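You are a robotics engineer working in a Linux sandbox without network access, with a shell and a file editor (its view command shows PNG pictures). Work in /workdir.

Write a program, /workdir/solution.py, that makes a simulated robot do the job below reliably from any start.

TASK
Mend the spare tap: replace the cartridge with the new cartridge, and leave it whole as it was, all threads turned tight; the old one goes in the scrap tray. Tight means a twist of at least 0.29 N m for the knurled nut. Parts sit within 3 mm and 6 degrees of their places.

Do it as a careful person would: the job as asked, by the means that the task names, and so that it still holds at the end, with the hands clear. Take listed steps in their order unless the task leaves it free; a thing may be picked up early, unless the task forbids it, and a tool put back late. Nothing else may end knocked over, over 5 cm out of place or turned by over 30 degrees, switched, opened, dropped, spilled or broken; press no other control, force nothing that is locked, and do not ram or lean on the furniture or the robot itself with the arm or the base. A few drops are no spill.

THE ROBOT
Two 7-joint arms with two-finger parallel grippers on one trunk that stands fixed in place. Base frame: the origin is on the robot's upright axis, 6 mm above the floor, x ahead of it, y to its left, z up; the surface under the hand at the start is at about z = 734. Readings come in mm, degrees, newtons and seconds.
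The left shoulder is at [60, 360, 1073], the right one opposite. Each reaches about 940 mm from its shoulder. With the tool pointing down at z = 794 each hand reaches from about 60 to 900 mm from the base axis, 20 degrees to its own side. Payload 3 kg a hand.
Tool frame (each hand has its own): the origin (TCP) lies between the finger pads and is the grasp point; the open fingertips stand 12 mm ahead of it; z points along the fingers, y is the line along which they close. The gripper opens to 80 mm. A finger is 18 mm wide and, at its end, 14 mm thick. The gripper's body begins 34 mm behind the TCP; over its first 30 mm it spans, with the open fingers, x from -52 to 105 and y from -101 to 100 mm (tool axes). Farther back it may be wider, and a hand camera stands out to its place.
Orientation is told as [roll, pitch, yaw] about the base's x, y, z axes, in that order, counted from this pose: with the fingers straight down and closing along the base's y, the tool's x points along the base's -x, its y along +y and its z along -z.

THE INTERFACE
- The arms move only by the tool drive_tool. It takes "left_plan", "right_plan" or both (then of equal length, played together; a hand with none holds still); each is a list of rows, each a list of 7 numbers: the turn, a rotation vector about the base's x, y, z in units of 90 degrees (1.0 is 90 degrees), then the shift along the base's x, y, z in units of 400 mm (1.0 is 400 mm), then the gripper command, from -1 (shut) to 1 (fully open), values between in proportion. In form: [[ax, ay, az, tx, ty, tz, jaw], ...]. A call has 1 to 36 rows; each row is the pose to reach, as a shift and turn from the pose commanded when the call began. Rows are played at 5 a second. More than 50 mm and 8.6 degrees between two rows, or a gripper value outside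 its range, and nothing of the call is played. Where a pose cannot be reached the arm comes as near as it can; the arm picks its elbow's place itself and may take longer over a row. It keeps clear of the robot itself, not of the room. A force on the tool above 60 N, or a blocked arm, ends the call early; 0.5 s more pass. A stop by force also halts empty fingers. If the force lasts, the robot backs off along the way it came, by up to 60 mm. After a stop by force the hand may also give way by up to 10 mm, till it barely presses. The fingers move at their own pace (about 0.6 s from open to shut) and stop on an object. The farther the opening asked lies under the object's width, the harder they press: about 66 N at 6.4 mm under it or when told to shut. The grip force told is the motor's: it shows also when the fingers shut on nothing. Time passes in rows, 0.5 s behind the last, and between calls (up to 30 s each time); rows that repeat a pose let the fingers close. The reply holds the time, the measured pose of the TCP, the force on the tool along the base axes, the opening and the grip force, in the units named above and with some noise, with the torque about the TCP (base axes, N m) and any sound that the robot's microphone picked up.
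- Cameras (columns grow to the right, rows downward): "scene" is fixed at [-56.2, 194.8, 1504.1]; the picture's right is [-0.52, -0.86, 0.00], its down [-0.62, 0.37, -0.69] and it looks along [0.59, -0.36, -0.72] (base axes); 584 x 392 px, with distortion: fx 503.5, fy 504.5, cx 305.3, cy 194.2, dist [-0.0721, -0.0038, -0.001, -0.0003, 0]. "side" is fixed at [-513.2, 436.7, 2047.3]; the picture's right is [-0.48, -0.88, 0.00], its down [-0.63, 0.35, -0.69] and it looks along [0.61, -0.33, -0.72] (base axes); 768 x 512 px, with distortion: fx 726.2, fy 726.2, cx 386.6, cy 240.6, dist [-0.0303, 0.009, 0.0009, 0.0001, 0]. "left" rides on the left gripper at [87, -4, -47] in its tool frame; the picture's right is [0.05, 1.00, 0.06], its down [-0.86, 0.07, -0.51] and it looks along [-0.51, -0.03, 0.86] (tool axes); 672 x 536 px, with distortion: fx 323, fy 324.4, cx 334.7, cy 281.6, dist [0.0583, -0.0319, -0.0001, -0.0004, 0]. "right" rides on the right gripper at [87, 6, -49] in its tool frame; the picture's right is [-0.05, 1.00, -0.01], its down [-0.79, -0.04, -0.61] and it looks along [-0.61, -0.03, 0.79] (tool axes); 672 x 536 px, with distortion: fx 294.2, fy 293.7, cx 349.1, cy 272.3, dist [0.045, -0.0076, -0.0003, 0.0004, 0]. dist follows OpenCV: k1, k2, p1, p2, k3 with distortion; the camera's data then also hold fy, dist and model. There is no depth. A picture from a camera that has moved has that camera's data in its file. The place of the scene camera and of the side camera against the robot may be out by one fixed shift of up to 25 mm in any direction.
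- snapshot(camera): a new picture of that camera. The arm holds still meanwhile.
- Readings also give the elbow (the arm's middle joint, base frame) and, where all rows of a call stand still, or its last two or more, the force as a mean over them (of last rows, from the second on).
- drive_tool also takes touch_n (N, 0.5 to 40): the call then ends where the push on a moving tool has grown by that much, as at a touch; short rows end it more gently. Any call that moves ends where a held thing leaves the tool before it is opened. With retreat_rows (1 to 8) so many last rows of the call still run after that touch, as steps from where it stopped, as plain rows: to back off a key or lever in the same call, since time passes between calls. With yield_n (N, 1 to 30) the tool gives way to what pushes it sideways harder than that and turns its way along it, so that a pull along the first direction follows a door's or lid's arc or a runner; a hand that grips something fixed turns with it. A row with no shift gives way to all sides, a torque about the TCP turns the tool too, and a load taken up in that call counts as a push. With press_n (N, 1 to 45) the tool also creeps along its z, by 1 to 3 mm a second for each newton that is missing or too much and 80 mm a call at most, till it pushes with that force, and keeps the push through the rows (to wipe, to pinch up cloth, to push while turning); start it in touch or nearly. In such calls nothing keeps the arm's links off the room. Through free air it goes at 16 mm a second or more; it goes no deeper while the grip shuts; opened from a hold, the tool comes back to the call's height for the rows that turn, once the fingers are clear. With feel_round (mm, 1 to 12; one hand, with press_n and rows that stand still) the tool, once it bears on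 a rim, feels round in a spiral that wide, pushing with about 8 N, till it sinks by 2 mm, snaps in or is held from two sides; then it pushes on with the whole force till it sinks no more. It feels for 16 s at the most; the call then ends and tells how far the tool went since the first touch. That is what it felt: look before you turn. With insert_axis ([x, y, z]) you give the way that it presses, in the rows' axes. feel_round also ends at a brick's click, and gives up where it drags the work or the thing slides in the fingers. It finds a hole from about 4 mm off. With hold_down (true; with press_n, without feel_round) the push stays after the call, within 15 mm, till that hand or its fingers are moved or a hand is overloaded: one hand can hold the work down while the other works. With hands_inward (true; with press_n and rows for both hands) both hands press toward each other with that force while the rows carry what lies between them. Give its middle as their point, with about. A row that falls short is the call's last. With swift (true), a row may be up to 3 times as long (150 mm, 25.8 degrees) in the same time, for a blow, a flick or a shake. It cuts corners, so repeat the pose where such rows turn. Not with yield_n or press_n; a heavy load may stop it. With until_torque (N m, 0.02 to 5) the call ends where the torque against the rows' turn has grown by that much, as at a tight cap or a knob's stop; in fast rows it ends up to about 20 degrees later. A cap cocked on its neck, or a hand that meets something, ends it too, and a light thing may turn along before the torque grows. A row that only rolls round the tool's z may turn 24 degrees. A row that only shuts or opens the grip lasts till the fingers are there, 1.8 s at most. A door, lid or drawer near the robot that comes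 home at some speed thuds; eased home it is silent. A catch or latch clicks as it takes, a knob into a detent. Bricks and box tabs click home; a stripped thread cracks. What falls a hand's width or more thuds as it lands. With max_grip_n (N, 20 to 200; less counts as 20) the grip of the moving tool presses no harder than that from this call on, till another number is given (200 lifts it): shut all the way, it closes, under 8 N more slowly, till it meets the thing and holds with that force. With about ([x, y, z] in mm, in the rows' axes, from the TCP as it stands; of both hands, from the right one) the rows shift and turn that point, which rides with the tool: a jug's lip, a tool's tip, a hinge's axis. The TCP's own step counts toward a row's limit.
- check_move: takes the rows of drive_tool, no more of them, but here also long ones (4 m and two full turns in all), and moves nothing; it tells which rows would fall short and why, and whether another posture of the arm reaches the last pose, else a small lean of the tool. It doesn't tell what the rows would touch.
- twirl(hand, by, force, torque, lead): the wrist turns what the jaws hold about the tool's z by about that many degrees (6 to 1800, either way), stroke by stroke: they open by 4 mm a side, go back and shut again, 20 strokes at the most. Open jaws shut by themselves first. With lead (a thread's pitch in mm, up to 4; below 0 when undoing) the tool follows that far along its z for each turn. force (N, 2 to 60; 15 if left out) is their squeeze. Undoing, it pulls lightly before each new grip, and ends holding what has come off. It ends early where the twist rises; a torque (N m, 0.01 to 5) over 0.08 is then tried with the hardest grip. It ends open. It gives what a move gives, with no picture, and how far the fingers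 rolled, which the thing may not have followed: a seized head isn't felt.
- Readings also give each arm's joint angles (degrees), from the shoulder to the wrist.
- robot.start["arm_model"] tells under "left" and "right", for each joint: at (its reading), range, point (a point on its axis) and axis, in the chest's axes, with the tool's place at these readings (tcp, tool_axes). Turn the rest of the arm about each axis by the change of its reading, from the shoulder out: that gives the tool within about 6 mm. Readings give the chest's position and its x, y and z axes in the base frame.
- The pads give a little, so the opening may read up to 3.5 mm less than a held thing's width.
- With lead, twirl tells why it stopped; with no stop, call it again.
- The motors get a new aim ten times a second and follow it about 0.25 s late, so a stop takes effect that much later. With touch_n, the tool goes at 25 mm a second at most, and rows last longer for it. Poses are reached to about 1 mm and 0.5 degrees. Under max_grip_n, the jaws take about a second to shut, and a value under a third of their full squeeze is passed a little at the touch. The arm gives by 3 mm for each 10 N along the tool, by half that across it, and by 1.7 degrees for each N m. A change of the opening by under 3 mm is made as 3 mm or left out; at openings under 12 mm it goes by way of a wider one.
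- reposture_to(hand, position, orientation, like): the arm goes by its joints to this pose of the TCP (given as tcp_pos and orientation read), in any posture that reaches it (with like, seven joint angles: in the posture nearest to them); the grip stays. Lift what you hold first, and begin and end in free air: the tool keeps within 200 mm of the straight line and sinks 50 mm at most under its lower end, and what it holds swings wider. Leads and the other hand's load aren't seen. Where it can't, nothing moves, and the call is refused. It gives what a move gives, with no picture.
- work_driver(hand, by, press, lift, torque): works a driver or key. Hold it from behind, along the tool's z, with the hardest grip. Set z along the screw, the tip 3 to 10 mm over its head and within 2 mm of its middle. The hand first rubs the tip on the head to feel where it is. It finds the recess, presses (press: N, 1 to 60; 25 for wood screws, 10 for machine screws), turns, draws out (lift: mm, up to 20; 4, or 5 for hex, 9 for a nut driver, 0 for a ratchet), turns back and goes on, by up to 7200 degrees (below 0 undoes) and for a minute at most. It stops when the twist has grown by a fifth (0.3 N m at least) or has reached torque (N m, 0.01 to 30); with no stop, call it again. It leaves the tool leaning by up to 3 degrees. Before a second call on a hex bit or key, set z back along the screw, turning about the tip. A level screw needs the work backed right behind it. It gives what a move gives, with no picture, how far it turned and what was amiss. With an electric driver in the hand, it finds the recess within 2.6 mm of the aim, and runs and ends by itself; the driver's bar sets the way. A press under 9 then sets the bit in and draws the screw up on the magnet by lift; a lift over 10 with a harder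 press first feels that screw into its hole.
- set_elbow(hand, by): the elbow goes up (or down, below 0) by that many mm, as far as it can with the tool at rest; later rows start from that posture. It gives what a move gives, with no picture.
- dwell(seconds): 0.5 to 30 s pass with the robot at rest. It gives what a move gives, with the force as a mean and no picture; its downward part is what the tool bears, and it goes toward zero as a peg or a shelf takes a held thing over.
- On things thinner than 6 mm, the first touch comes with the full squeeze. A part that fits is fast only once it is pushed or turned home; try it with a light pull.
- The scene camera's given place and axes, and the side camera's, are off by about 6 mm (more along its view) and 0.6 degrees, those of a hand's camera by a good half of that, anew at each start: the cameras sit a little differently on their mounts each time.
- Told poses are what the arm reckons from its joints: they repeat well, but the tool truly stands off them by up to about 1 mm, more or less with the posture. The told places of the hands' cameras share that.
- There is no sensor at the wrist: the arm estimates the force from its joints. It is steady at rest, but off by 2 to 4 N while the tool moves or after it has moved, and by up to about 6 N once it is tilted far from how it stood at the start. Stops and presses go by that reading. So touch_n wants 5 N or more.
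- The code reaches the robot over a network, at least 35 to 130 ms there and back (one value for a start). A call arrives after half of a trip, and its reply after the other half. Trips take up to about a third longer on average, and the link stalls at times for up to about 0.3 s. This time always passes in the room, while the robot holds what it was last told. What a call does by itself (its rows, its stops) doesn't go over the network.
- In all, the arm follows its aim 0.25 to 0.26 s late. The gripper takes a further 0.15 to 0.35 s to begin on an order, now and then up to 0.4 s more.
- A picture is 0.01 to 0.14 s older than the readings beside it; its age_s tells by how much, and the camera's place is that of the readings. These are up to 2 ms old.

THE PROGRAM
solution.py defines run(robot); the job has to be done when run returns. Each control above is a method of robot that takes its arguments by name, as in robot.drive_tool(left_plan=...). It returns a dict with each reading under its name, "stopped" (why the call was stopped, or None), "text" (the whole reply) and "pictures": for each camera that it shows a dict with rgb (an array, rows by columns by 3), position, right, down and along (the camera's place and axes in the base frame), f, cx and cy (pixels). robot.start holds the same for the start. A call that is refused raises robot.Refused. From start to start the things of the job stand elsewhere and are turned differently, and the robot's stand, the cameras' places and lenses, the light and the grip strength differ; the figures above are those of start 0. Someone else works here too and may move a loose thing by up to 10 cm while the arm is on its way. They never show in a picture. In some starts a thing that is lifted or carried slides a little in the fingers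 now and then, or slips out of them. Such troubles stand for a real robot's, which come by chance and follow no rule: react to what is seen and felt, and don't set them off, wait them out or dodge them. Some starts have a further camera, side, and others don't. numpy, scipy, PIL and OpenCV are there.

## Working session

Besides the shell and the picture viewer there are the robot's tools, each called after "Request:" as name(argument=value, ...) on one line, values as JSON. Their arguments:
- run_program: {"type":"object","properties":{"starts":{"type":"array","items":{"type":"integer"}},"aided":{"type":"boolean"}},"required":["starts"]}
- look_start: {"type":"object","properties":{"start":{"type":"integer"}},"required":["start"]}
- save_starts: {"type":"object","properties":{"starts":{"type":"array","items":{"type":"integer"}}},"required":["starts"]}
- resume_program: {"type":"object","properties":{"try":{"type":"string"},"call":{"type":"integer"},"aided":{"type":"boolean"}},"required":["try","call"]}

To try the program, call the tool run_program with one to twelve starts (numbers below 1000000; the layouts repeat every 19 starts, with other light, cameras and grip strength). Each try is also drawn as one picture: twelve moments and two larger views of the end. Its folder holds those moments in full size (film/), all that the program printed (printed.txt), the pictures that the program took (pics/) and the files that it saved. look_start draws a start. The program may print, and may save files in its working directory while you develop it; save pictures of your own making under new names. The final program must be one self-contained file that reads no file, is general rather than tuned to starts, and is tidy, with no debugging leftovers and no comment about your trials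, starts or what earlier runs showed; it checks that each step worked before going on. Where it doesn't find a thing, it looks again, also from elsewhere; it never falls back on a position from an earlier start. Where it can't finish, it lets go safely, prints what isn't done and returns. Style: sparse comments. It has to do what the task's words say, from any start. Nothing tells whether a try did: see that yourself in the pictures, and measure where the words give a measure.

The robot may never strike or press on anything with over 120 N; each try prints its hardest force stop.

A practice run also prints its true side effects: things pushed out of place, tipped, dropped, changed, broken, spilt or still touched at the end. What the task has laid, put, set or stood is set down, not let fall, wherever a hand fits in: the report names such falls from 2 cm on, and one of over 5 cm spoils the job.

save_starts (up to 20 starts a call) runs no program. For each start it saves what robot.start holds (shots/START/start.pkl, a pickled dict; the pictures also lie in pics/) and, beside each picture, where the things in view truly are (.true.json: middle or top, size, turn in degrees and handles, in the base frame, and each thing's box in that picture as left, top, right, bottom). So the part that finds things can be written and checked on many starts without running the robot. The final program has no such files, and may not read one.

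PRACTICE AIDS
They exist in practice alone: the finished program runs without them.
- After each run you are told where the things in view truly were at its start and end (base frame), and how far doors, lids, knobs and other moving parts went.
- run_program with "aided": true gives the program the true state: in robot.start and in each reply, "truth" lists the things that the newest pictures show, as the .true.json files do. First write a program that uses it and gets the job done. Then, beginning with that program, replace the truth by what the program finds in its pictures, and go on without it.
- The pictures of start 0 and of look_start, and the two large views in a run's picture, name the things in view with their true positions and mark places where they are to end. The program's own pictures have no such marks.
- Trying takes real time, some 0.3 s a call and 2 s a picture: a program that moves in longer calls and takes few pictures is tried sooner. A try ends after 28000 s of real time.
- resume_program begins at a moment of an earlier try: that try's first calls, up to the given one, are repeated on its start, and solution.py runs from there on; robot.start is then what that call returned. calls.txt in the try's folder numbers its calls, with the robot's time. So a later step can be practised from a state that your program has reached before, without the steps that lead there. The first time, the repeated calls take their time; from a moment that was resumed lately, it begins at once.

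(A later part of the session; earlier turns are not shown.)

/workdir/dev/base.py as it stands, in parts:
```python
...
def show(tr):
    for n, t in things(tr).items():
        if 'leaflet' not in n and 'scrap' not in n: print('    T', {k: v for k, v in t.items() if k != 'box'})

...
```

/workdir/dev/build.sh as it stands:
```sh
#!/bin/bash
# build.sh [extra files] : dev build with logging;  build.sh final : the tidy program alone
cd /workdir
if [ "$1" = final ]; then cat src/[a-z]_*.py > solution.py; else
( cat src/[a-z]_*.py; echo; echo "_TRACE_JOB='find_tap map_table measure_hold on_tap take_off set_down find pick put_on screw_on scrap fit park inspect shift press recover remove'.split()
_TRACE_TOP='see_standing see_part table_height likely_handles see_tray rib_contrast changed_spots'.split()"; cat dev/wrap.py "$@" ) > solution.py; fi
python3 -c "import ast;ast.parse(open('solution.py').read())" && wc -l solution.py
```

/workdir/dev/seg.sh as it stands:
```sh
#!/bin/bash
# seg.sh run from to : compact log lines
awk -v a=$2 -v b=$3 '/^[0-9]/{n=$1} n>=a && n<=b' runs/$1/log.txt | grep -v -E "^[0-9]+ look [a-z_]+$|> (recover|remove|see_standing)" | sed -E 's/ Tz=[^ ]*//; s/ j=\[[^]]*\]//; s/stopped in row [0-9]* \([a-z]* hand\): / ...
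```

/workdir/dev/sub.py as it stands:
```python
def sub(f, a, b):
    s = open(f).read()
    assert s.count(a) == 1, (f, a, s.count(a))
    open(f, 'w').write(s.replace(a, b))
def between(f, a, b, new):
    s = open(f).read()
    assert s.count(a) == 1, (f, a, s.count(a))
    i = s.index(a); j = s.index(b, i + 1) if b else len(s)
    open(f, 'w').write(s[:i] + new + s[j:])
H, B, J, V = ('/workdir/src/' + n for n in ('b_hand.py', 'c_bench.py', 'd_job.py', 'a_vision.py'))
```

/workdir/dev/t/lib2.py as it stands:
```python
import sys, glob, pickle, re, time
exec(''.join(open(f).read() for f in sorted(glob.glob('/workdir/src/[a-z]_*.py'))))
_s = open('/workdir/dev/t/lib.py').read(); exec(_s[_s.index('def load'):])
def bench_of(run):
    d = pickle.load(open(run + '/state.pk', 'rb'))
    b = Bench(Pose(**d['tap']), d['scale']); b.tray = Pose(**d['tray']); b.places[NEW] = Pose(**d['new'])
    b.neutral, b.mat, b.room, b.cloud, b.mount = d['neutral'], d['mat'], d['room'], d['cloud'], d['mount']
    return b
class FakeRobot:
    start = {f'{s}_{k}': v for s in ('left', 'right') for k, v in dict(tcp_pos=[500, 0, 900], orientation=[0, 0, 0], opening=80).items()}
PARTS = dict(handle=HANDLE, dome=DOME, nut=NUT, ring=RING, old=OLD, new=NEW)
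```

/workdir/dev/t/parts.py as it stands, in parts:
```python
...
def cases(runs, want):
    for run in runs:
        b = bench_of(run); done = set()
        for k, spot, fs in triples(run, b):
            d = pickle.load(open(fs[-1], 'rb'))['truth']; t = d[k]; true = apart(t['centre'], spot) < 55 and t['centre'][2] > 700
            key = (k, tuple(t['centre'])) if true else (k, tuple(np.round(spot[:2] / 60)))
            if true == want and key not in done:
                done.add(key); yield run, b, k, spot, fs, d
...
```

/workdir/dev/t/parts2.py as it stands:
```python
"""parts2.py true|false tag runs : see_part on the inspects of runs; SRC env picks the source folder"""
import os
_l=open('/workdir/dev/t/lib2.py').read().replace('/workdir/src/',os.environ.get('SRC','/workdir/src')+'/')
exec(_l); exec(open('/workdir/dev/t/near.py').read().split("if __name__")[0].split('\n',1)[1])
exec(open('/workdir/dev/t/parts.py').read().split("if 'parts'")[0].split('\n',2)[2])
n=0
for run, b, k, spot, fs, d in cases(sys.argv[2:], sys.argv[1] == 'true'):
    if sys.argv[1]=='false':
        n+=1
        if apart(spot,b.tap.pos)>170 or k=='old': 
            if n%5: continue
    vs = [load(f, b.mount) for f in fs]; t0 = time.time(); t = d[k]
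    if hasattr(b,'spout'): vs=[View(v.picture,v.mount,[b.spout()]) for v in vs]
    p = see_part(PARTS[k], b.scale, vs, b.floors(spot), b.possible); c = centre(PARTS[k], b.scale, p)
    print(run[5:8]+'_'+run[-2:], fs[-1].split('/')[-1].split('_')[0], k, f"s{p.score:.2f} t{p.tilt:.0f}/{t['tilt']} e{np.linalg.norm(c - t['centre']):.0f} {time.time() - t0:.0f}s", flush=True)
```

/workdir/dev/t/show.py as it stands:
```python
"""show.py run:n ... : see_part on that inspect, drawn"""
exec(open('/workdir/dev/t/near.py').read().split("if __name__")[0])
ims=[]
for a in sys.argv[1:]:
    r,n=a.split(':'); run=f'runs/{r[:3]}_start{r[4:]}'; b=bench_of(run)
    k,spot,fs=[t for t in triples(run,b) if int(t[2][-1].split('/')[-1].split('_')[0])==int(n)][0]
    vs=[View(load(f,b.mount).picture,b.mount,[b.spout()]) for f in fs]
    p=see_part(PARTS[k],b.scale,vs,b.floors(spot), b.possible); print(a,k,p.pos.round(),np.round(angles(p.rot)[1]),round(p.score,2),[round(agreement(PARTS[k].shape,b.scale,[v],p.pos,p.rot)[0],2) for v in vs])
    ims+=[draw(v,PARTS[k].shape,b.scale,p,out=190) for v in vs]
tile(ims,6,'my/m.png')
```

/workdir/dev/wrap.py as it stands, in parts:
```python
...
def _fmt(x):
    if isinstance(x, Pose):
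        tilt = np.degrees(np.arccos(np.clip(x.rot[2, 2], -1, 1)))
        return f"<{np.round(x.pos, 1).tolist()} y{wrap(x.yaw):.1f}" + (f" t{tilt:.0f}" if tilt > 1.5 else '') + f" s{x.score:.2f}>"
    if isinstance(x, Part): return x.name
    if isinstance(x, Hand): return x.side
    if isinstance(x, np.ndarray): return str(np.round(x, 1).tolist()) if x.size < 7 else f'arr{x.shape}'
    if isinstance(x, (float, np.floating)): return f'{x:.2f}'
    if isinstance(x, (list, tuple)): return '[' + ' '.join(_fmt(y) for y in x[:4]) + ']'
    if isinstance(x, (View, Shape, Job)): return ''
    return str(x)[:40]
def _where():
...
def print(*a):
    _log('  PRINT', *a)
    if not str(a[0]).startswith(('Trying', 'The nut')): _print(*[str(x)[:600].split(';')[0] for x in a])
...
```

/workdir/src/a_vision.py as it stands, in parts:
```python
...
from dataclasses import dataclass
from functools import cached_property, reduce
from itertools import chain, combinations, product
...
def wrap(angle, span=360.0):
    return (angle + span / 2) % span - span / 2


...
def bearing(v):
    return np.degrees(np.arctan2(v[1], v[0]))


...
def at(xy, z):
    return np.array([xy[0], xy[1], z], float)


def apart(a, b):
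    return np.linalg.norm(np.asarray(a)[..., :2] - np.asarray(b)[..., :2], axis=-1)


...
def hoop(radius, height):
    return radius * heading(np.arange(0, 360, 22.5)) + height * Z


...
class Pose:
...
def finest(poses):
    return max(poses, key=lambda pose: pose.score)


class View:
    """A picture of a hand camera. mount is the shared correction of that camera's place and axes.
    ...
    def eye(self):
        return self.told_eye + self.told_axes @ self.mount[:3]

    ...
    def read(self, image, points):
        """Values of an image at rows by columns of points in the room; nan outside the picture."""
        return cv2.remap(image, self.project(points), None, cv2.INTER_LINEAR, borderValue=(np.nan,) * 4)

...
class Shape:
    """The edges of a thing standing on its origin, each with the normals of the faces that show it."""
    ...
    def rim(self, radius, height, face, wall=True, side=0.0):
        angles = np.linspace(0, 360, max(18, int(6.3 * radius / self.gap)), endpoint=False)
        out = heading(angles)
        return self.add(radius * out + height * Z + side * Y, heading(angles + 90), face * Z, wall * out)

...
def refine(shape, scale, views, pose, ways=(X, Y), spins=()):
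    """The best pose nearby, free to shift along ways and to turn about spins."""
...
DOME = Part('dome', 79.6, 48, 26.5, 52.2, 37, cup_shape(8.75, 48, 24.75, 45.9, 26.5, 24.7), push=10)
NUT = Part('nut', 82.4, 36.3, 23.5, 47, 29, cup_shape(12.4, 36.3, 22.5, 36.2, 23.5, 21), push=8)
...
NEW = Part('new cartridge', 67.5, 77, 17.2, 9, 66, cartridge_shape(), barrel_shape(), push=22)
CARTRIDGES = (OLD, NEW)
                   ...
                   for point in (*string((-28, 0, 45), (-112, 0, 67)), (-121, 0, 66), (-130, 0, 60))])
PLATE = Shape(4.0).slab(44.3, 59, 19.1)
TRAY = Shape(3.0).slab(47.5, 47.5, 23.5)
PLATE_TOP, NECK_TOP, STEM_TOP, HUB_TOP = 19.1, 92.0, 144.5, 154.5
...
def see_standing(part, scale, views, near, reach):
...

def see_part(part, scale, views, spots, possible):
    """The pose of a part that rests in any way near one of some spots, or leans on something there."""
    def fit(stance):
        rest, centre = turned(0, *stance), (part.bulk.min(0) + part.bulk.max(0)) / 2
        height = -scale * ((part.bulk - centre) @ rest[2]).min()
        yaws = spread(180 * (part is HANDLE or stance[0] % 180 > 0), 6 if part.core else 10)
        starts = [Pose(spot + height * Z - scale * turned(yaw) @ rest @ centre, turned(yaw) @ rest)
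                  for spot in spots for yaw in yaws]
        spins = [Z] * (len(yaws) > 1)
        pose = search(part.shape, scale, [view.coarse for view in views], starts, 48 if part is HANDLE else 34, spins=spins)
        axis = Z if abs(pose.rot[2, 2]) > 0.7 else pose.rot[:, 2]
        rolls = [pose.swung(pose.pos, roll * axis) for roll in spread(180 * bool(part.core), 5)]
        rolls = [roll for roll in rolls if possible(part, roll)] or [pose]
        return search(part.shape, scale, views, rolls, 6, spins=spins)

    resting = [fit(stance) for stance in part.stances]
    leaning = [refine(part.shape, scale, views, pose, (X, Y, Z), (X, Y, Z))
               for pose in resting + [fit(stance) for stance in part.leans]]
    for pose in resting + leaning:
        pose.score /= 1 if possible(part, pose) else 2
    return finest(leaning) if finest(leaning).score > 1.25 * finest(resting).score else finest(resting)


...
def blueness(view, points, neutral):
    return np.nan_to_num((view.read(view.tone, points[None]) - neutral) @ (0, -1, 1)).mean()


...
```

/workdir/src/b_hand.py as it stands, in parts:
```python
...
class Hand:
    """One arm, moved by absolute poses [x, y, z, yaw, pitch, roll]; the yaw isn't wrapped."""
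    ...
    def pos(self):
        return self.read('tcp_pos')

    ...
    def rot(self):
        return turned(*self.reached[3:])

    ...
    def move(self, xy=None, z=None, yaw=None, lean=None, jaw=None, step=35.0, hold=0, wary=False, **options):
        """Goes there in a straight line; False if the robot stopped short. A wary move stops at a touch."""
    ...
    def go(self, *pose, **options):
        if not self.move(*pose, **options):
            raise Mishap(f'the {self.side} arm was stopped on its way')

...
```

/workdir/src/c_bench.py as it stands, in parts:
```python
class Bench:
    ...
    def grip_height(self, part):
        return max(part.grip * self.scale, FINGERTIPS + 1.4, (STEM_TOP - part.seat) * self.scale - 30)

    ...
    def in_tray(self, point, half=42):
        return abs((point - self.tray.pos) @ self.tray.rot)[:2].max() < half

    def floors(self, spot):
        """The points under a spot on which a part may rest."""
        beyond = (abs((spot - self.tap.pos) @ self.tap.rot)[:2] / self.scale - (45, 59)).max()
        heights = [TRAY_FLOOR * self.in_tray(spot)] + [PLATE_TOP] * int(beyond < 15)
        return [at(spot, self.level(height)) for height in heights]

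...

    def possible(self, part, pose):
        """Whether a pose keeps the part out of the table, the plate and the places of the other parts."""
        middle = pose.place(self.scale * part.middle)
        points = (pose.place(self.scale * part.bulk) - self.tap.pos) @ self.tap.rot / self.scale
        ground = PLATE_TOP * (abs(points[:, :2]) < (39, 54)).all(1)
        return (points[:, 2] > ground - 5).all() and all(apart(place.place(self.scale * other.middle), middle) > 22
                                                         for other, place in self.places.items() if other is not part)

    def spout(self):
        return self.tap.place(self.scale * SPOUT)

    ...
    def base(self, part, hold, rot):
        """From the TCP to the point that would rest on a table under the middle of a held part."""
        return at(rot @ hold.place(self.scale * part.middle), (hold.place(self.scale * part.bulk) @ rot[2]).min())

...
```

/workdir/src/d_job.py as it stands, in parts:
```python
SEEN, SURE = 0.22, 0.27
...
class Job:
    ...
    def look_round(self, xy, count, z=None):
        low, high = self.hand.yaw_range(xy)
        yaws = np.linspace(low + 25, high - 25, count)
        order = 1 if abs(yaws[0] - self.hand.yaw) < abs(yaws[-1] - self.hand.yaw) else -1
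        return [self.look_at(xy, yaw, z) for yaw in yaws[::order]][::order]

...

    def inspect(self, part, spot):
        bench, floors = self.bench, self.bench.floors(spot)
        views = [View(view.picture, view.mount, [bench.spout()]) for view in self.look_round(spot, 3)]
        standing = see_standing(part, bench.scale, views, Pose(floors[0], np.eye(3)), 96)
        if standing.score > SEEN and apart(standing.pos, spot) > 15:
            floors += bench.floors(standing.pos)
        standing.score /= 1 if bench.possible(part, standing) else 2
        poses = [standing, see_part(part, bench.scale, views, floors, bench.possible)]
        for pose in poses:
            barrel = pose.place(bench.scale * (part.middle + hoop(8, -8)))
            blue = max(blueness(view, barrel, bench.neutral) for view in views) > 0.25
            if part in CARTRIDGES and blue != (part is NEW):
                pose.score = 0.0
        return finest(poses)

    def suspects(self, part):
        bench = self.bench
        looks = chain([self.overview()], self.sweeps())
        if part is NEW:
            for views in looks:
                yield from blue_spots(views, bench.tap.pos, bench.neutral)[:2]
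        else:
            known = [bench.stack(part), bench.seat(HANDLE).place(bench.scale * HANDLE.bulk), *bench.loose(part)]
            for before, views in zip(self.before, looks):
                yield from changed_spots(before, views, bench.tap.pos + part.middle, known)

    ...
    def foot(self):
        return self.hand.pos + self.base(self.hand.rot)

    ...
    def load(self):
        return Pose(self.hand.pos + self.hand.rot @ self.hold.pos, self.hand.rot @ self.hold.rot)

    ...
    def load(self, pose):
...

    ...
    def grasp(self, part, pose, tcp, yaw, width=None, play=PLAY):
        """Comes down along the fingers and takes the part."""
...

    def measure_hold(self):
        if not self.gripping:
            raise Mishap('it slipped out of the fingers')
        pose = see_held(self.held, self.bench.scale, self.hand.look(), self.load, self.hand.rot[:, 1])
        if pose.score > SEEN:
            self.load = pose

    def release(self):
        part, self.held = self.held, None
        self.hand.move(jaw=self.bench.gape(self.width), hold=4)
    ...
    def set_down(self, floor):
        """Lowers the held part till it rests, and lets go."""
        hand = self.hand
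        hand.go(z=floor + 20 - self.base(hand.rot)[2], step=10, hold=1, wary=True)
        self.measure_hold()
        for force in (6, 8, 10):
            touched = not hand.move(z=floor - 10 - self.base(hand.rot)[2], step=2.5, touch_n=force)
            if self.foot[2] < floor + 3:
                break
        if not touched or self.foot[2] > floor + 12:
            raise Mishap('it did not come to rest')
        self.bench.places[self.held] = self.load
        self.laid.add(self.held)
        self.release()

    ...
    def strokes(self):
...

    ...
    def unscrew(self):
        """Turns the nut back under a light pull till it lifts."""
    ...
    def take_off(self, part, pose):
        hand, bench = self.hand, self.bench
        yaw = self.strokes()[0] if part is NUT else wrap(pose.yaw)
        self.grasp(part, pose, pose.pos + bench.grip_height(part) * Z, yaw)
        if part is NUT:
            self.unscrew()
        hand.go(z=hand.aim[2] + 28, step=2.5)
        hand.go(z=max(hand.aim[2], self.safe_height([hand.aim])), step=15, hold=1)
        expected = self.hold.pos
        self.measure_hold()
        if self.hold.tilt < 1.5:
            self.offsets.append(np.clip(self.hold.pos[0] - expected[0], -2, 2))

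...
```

```bash
cd /workdir && cp -r src dev/old/src7; python3 dev/ev.py runs/029_* 2>&1 | cut -c1-150
```

```text
== runs/029_start64
102 ** DROP dome park [19, 17, 158]
134 find(1) dome = <[536,290,744] y0 s0.33> TRUE [536,290,767] y5 t180
303 ** DROP nut put_on [58, -24, 158]
335 find(1) nut = <[623,8,744] y0 s0.67> TRUE [622,8,762] y-143 t0
473 !! put_on ('it did not go on')
489 find(1) dome = <[545,70,792] y-180 t180 s0.42> TRUE [544,70,768] y25 t180
509 shifted dome TRUE [332,-64,771] y100 t90
517 find(1) dome = <[338,-88,771] y100 t90 s0.36> TRUE [332,-64,771] y100 t90
538 shifted dome TRUE [357,-20,767] y-10 t0
546 find(1) dome = <[358,-20,744] y0 s0.46> TRUE [357,-20,767] y-10 t0
590 find(1) handle = <[335,239,744] y-56 s0.63> TRUE [315,267,760] y-55 t0
== runs/029_start65
50 ** DROP handle park [23, 67, 168]
77 find(1) handle = <[629,199,746] y-88 s0.40> TRUE [629,235,764] y-89 t0
190 ** DROP old park [19, -124, 110]
234 find(3) old = <[598,20,785] y-162 t90 s0.29> TRUE [559,9,787] y-161 t90
257 shifted old TRUE [601,-65,791] y132 t0
279 ** DROP new put_on [-42, 126, 112]
311 find(1) new = <[535,185,746] y-159 s0.48> TRUE [534,184,787] y21 t0
== runs/029_start66
70 ** DROP dome park [31, 11, 165]
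108 find(2) dome = <[583,388,766] y-159 t90 s0.38> TRUE [560,379,765] y20 t90
228 ** DROP new put_on [64, -27, 110]
260 find(1) new = <[626,97,757] y-163 t90 s0.52> TRUE [664,110,754] y-163 t90
287 shifted new TRUE [443,-55,754] y-4 t90
295 find(1) new = <[483,-56,757] y-3 t90 s0.51> TRUE [443,-55,754] y-4 t90
322 shifted new TRUE [640,114,778] y127 t0
330 find(1) new = <[639,115,738] y129 s0.52> TRUE [640,114,778] y127 t0
371 ** DROP ring put_on [-95, 81, 166]
403 find(1) ring = <[464,159,738] y0 s0.58> TRUE [464,159,742] y-52 t0
441 ** DROP nut put_on [50, 77, 166]
473 find(1) nut = <[625,202,776] y-180 t180 s0.48> TRUE [625,202,756] y-54 t180
499 !! set_down 738.63 ('it did not come to rest')
511 !! set_down 738.63 ('it did not come to rest')
== runs/029_start67
148 ** DROP ring park [14, 14, 154]
200 find(4) ring = <[864,405,749] y-68 t90 s0.31> TRUE [866,402,748] y-68 t90
212 ** DROP old park [2, -24, 103]
308 !! find old ('it was not found') TRUE [542,3,767] y-123 t92
896 find(6) old = <[560,34,767] y-117 t90 s0.28> TRUE [542,3,767] y-123 t92
920 shifted old TRUE [558,-51,773] y103 t0
929 find(1) old = <[557,-50,735] y104 s0.35> TRUE [558,-51,773] y103 t0
965 find(1) ring = <[864,405,749] y-68 t90 s0.32> TRUE [866,402,748] y-68 t90
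973 !! shift ring ('the fingers met something') TRUE [869,401,749] y-90 t90
983 find(1) ring = <[868,404,749] y-90 t90 s0.41> TRUE [869,401,749] y-90 t90
1004 !! shift ring ('neither hand can get at it') TRUE [869,401,749] y-90 t90
== runs/029_start68
130 ** DROP nut park [0, 6, 152]
152 !! take_off nut ('the fingers did not close on it') TRUE [505,-27,853] y164 t20
175 !! take_off nut ('the fingers did not close on it') TRUE [506,-25,855] y174 t12
197 !! take_off nut ('the fingers did not close on it') TRUE [506,-26,854] y171 t14
218 !! take_off nut ('the fingers did not close on it') TRUE [506,-26,856] y176 t9
238 !! take_off nut ('the fingers did not close on it') TRUE [506,-26,855] y170 t14
258 !! take_off nut ('the fingers did not close on it') TRUE [506,-26,855] y173 t13
279 !! take_off nut ('the fingers did not close on it') TRUE [506,-26,855] y169 t13
== runs/029_start69
298 ** DROP dome put_on [104, 5, 149]
338 find(2) dome = <[610,133,734] y0 s0.42> TRUE [611,133,757] y-11 t0
344 find(1) dome = <[610,133,734] y0 s0.38> TRUE [611,133,757] y-11 t0
== runs/029_start70
51 ** DROP handle park [-7, 8, 147]
78 find(1) handle = <[517,184,755] y44 t90 s0.30> TRUE [484,196,749] y45 t90
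90 ** DROP dome park [-30, 65, 148]
156 !! find dome ('it was not found') TRUE [474,416,23] y-126 t175
== runs/029_start71
123 !! take_off nut ('it slipped out of the fingers') TRUE [488,-25,832] y-172 t0
```

```bash
cd /workdir && dev/seg.sh 029_start66 486 512 175 | grep -v "inspect p=\|lift p="; echo; dev/seg.sh 029_start68 143 154 175;  dev/seg.sh 029_start68 192 198 175
```

```text
486 l grasp p=[625.3,202.0,772.3] o=[-0.2,-35.1,-59.9] F=[1.6,-3.1,0.1] w=60.0 g=0
487 l clamp p=[625.1,202.1,772.2] o=[-0.3,-35.1,-59.9] F=[1.6,-3.1,0.1] w=49.6 g=34
490 l park p=[609.0,229.8,944.0] o=[-0.3,-35.1,-59.9] F=[1.2,-2.7,-1.6] w=49.6 g=34 nut:[609,230,928] y-54 t180
491 l park p=[609.0,230.0,944.2] o=[0.1,-0.3,-60.0] F=[0.8,-2.6,-0.4] w=49.6 g=34 nut:[605,238,931] y-55 t145
492 l park p=[408.1,211.7,944.2] o=[0.0,-0.1,-163.0] F=[0.2,-3.0,-1.5] w=49.6 g=34 nut:[417,214,931] y-158 t145
493 l park p=[408.4,211.7,944.0] o=[-0.2,55.8,-163.6] F=[0.4,-1.3,-0.2] w=49.6 g=34 nut:[423,216,944] y-164 t89
494 l park p=[407.7,211.9,812.7] o=[-0.2,55.7,-163.6] F=[-0.2,-1.9,0.4] w=49.6 g=34 nut:[423,216,813] y-164 t89
495 l set_down p=[408.0,211.9,783.0] o=[-0.2,55.7,-163.5] F=[-0.2,-0.1,0.7] w=49.9 g=34 nut:[406,212,769] y-172 t53
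 > measure_hold = nut<[2.4,-0.1,4.0] y-125.2 t145 s0.44>
497 l set_down p=[407.9,211.9,783.0] o=[-0.1,55.7,-163.5] F=[0.0,-0.7,0.4] w=49.9 g=34 TOUCH
498 l set_down p=[407.8,211.8,783.0] o=[-0.1,55.7,-163.5] F=[-0.1,-1.7,0.8] w=49.9 g=34 TOUCH
499 l set_down p=[407.7,211.7,783.0] o=[-0.1,55.7,-163.5] F=[1.3,-0.4,0.2] w=49.9 g=34 TOUCH
 !! set_down 738.63 Mishap('it did not come to rest')
 PRINT Trying to fit the nut: it did not come to rest.
501 l park p=[408.1,211.9,942.9] o=[0.4,56.1,-163.1] F=[-0.4,-2.2,-0.6] w=49.9 g=34 nut:[406,212,929] y-172 t53
502 l park p=[407.6,211.3,1079.9] o=[0.2,56.2,-163.2] F=[0.9,-2.5,-0.8] w=49.9 g=34 nut:[406,212,1066] y-172 t53
503 l park p=[407.2,211.0,1080.1] o=[-0.1,0.0,-163.4] F=[1.6,-1.4,0.5] w=49.9 g=34 nut:[395,208,1073] y-163 t109
504 l park p=[394.4,242.5,943.2] o=[0.2,-0.1,-134.6] F=[0.6,-3.0,0.5] w=49.9 g=34 nut:[385,234,936] y-135 t109
505 l park p=[394.3,241.9,943.2] o=[0.5,56.1,-134.1] F=[1.5,-1.9,-0.4] w=49.9 g=34 nut:[393,241,929] y-143 t53
506 l park p=[393.6,242.3,812.8] o=[0.3,55.9,-134.2] F=[0.1,-1.4,-0.1] w=49.9 g=34 nut:[392,242,798] y-143 t53
507 l set_down p=[394.2,242.1,782.9] o=[0.3,55.9,-134.2] F=[0.7,-1.4,-0.8] w=49.9 g=34 nut:[393,242,769] y-143 t53
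 > measure_hold = nut<[2.4,-0.1,4.0] y-125.2 t145 s0.44>
509 l set_down p=[394.3,242.3,782.8] o=[0.3,55.9,-134.2] F=[0.7,-0.4,2.3] w=49.9 g=34 TOUCH
510 l set_down p=[394.1,242.2,782.8] o=[0.3,55.9,-134.2] F=[-0.7,-0.6,3.6] w=49.9 g=34 TOUCH nut:[392,242,769] y-143 t53
511 l set_down p=[394.0,242.1,782.8] o=[0.0,56.1,-134.4] F=[0.2,-1.8,1.7] w=49.9 g=34 TOUCH
 !! set_down 738.63 Mishap('it did not come to rest')
 PRINT Trying to fit the nut: it did not come to rest.

143 l on_tap p=[498.8,-34.9,916.4] o=[0.2,0.0,-45.3] F=[0.5,0.7,-1.0] w=14.9 g=0
144 l on_tap p=[499.5,-35.0,916.1] o=[0.2,0.0,44.9] F=[1.5,1.9,-0.6] w=14.9 g=0
145 l on_tap p=[499.2,-34.7,895.7] o=[0.1,0.0,44.7] F=[0.4,1.4,-0.1] w=14.9 g=0
 > on_tap nut = <[500.9,-35.3,838.8] y36.0 t33 s0.54> dz 26.7
147 l grasp p=[500.0,-35.1,895.7] o=[-0.2,0.0,-122.0] F=[0.1,0.6,-1.1] w=67.0 g=0
148 l grasp p=[500.9,-35.0,895.4] o=[-0.2,-0.1,151.1] F=[-0.6,2.4,-1.5] w=67.0 g=0
149 l grasp p=[501.7,-35.1,871.6] o=[-0.3,0.0,151.3] F=[0.2,0.6,0.8] w=67.0 g=0 TOUCH nut:[501,-25,852] y-159 t33
150 l grasp p=[500.7,-35.8,871.6] o=[0.0,-0.1,150.8] F=[2.0,1.7,4.5] w=67.3 g=1 ring:[499,-33,838] y4 t2 nut:[500,-25,852] y-160 t33
151 l clamp p=[502.2,-39.3,879.2] o=[0.7,0.7,151.0] F=[4.5,-1.9,19.6] w=15.5 g=38 ring:[498,-34,838] y5 t1 nut:[505,-27,853] y164 t21 old:[497,-34,834] y3 t1
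152 l clamp p=[502.2,-39.3,879.2] o=[0.7,0.7,151.0] F=[4.8,-1.9,19.4] w=15.5 g=38 ring:[498,-34,838] y6 t1 nut:[505,-27,853] y164 t20 old:[497,-34,834] y4 t1
 !! take_off nut <[500.9,-35.3,838.8] y36.0 t33 s0.54> Mishap('the fingers did not close on it')
 PRINT Trying to take off the nut: the fingers did not close on it.
153 l recover p=[502.1,-40.2,880.4] o=[1.2,0.9,150.9] F=[0.5,0.3,-1.3] w=31.0 g=0 ring:[499,-34,838] y6 t0 nut:[505,-30,852] y160 t30 old:[498,-34,834] y4 t0
154 l recover p=[499.8,-35.3,908.2] o=[0.4,0.0,151.0] F=[0.2,1.2,-1.0] w=31.0 g=0 nut:[504,-29,852] y163 t30
192 l grasp p=[500.3,-34.5,896.3] o=[0.1,-0.1,151.3] F=[-0.8,0.9,-1.4] w=67.0 g=0
193 l grasp p=[499.1,-34.5,896.4] o=[-0.1,0.3,150.9] F=[0.3,1.0,-1.5] w=67.0 g=0
194 l grasp p=[499.1,-35.7,895.5] o=[0.1,-0.1,151.4] F=[-0.2,0.1,-0.8] w=67.0 g=0
195 l grasp p=[500.4,-34.4,870.2] o=[0.0,-0.1,151.0] F=[-0.1,0.6,3.9] w=67.0 g=0 ring:[500,-33,838] y6 t3 nut:[504,-26,852] y177 t33 old:[498,-34,834] y3 t3
196 l clamp p=[500.8,-37.9,876.2] o=[0.5,0.6,150.6] F=[-0.3,-2.4,11.3] w=15.5 g=38 ring:[499,-34,837] y12 t1 nut:[506,-26,854] y171 t14 old:[497,-34,834] y4 t1
197 l clamp p=[500.8,-37.9,876.2] o=[0.5,0.6,150.6] F=[-0.2,-2.4,11.3] w=15.5 g=38
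 !! take_off nut <[499.6,-35.0,838.7] y14.8 t33 s0.61> Mishap('the fingers did not close on it')
 PRINT Trying to take off the nut: the fingers did not close on it.
198 l recover p=[500.0,-39.9,878.3] o=[1.0,0.5,150.6] F=[1.2,1.3,-1.0] w=30.4 g=0 ring:[499,-34,838] y11 t1 nut:[504,-28,852] y178 t31 old:[498,-34,834] y4 t1
```

```bash
cd /workdir && dev/seg.sh 029_start64 134 134 175; grep -n "see_standing" runs/029_start64/log.txt | head -1 | cut -c1-200; python3 - <<'EOF'
import re
L=open('/workdir/runs/029_start67/log.txt').read().split('\n'); n=0
for l in L:
    m=re.match(r'\d+',l)
    if m: n=int(m[0])
    if 212<n<310 and '> inspect' in l: print(n,re.sub(' +',' ',l)[:130])
EOF
python3 dev/t/show.py 029_64:134 029_67:896
```

```text
 > see_part dome 1.00 [ ] [[509.1,269.4,744.9] [536.3,290.0,744.9]] <bound method Bench.possible of <<run_pa = <[536.3,290.0,744.9] y0.0 s0.33> 
 > inspect dome [509.1,269.4,768.9] = <[536.3,290.0,744.9] y0.0 s0.33> 
 > find dome = <[536.3,290.0,744.9] y0.0 s0.33> 
164:  > see_standing dome 1.00 [  ] <[509.1, 269.4, 744.9] y0.0 s0.00> 96 = <[536.3, 290.0, 744.9] y0.0 s0.33> 
244  > inspect old cartridge [537.2, 2.2, 756.1] = <[530.9, -36.6, 747.8] y11.9 t65 s0.11> 
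250  > inspect old cartridge [612.2, 74.2, 756.1] = <[659.9, 91.4, 732.1] y-93.7 s0.08> 
256  > inspect old cartridge [537.2, -84.8, 756.1] = <[575.4, -115.5, 752.7] y-158.2 t85 s0.14> 
264  > inspect old cartridge [522.2, 173.2, 756.1] = <[618.0, 298.1, 732.1] y-146.3 s0.00> 
282  > inspect old cartridge [534.2, 5.2, 756.1] = <[526.2, -35.6, 748.7] y75.4 t65 s0.09> 
288  > inspect old cartridge [417.2, 149.2, 756.1] = <[449.4, 166.2, 732.1] y-144.2 s0.10> 
296  > inspect old cartridge [594.2, -78.8, 756.1] = <[601.3, -75.0, 752.6] y-170.5 t90 s0.12> 
302  > inspect old cartridge [507.2, 233.2, 756.1] = <[617.7, 298.4, 732.1] y-150.6 s0.00> 
308  > inspect old cartridge [606.2, 65.2, 756.1] = <[654.2, 90.2, 732.1] y-136.2 s0.06> 
029_64:134 dome [536. 290. 745.] [0. 0.] 0.33 [np.float64(0.36), np.float64(0.33), np.float64(0.3)]
029_67:896 old [560.  35. 768.] [25. 90.] 0.28 [np.float64(0.28), np.float64(0.29), np.float64(0.27)]
```

View /workdir/my/m.png

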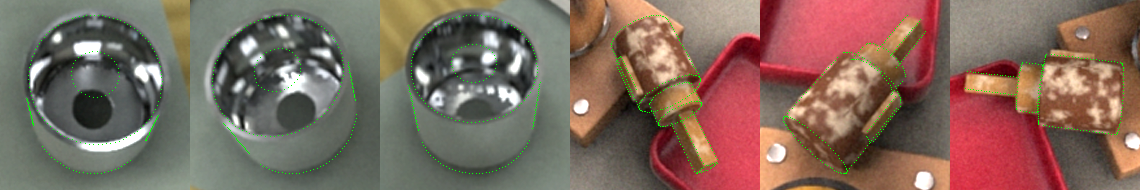

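```bash
cd /workdir && cat > /tmp/e10.py <<'EOF'
exec(open('/workdir/dev/sub.py').read())
sub(V, "def see_part(part, scale, views, spots, possible):", "def see_part(part, scale, views, spots, credit):")
sub(V, "if possible(part, roll)] or [pose]", "if credit(roll) == 1] or [pose]")
sub(V, "        pose.score /= 1 if possible(part, pose) else 2\n", "        pose.score *= credit(pose)\n")
sub(V, "PLATE = Shape(4.0)", "TOP_HOLES = {DOME: Shape().rim(8.75, DOME.height, 1), NUT: Shape().rim(12.4, NUT.height, 1)}\nPLATE = Shape(4.0)")
between(J, "    def inspect(", "    def suspects(", '''    def inspect(self, part, spot):
        bench, floors = self.bench, self.bench.floors(spot)
        views = [View(view.picture, view.mount, [bench.spout()]) for view in self.look_round(spot, 3)]
        credit = partial(bench.credit, part, views)
        standing = see_standing(part, bench.scale, views, Pose(floors[0], np.eye(3)), 96)
        if standing.score > SEEN and apart(standing.pos, spot) > 15:
            floors += bench.floors(standing.pos)
        standing.score *= credit(standing)
        return finest([standing, see_part(part, bench.scale, views, floors, credit)])

''')
sub(V, "from functools import cached_property, reduce", "from functools import cached_property, partial, reduce")
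between(B, "    def possible(", "    def spout(", '''    def credit(self, part, views, pose):
        """How far to believe a pose, going by the part's colour, the hole in its top and what else is in that place."""
        if part in CARTRIDGES:
            barrel = pose.place(self.scale * (part.middle + hoop(8, -8)))
            if (max(blueness(view, barrel, self.neutral) for view in views) > 0.25) != (part is NEW):
                return 0.0
        if part in TOP_HOLES and pose.tilt < 30 and refine(TOP_HOLES[part], self.scale, views, pose).score < 0.35:
            return 0.5
        points = (pose.place(self.scale * part.bulk) - self.tap.pos) @ self.tap.rot / self.scale
        sunk = (points[:, 2] < PLATE_TOP * (abs(points[:, :2]) < (39, 54)).all(1) - 5).any()
        taken = any(apart(place.place(self.scale * other.middle), pose.place(self.scale * part.middle)) < 22
                    for other, place in self.places.items() if other is not part)
        return 0.5 if sunk or taken else 1.0

''')
sub(B, "[PLATE_TOP] * int(beyond < 15)", "[PLATE_TOP] * int(beyond < 30 or self.in_tray(spot, 65))")
sub(J, '''    def measure_hold(self):
        if not self.gripping:''', '''    def measure_hold(self):
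        """Whether the held part was seen between the fingers."""
        if not self.gripping:''')
sub(J, '''            self.load = pose

    def release''', '''            self.load = pose
        return pose.score > SEEN

    def release''')
sub(J, '''        hand.go(z=floor + 20 - self.base(hand.rot)[2], step=10, hold=1, wary=True)
        self.measure_hold()
''', '''        hand.move(z=floor + 20 - self.base(hand.rot)[2], step=10, hold=1, wary=True)
        doubt = 12 if self.measure_hold() else 30
''')
sub(J, "self.foot[2] > floor + 12:", "self.foot[2] > floor + doubt:")
sub(J, '''        yaw = self.strokes()[0] if part is NUT else wrap(pose.yaw)
        self.grasp(part, pose, pose.pos + bench.grip_height(part) * Z, yaw)
        if part is NUT:
            self.unscrew()
''', '''        if pose.tilt > 10 and not part.core:
            yaw = bench.tap.yaw + wrap(bearing(pose.rot[:, 2]) - bench.tap.yaw + 45, 180) - 45
            self.grasp(part, pose, at(pose.place(bench.scale * part.middle), pose.pos[2] + bench.grip_height(part) - 6), yaw)
        elif part is NUT:
            self.grasp(part, pose, pose.pos + bench.grip_height(part) * Z, self.strokes()[0])
            self.unscrew()
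        else:
            self.grasp(part, pose, pose.place(bench.grip_height(part) * Z), wrap(pose.yaw))
''')
EOF
python3 /tmp/e10.py; sed -i 's/b.floors(spot), b.possible)/b.floors(spot), partial(b.credit,PARTS[k],vs))/' dev/t/show.py dev/t/parts2.py
cat > /tmp/t8.py <<'EOF'
exec(open('/workdir/dev/t/parts.py').read().split("if 'parts'")[0].split('\n',1)[1])
out={}
for run,b,k,spot,fs,d in cases(sorted(glob.glob('runs/02[34789]_*')),True):
    if k in('dome','nut') and not 20<d[k]['tilt']<160:
        vs=[load(f,b.mount) for f in fs]; P=PARTS[k]
        p=see_standing(P,b.scale,vs,Pose(at(d[k]['centre'],d[k]['foot_top_z'][0]),np.eye(3)),6)
        out.setdefault((k,d[k]['tilt']>90),[]).append(f'{p.score:.2f}/{refine(TOP_HOLES[P],b.scale,vs,p).score:.2f}')
for k,v in out.items(): print(k,*v)
EOF
python3 /tmp/t8.py; python3 dev/t/show.py 029_64:134 029_67:244
```

```text
('dome', False) 0.37/0.70 0.31/0.72 0.33/0.62 0.45/0.70 0.43/0.70
('nut', False) 0.39/0.57 0.66/0.77 0.60/0.80 0.48/0.56 0.61/0.74 0.60/0.77
('nut', True) 0.32/-0.00 0.33/0.01 0.38/0.02
('dome', True) 0.31/0.09 0.31/0.08
029_64:134 dome [537. 290. 793.] [  0. 180.] 0.32 [np.float64(0.32), np.float64(0.26), np.float64(0.38)]
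029_67:244 old [560.  35. 768.] [25. 90.] 0.29 [np.float64(0.33), np.float64(0.29), np.float64(0.27)]
```

```bash
cd /workdir && cat > /tmp/e11.py <<'EOF'
exec(open('/workdir/dev/sub.py').read())
sub(B, "views, pose).score < 0.35:", "views, pose).score < 0.3:")
between(J, "        if pose.tilt > 10 and not part.core:", "        hand.go(z=hand.aim[2] + 28", '''        up = bench.grip_height(part) * Z
        if pose.tilt > 10 and not part.core:
            self.grasp(part, pose, pose.place(0.75 * up), wrap(bearing(pose.rot[:, 2]) + 45, 180) - 45)
        elif part is NUT:
            self.grasp(part, pose, pose.place(up), self.strokes()[0])
            self.unscrew()
        else:
            self.grasp(part, pose, pose.place(up), wrap(pose.yaw))
''')
EOF
python3 /tmp/e11.py; echo "_PARTS,_RATE,_SEED,_TIP=(HANDLE,DOME,NUT,RING,OLD,NEW),0.33,1,2" > /tmp/cfg.py && dev/build.sh /tmp/cfg.py dev/drops.py; sed -i "s/    return str(x)\[:40\]/    return '' if callable(x) else str(x)[:40]/" dev/wrap.py; dev/build.sh /tmp/cfg.py dev/drops.py
```

```text
1678 solution.py
1678 solution.py
```

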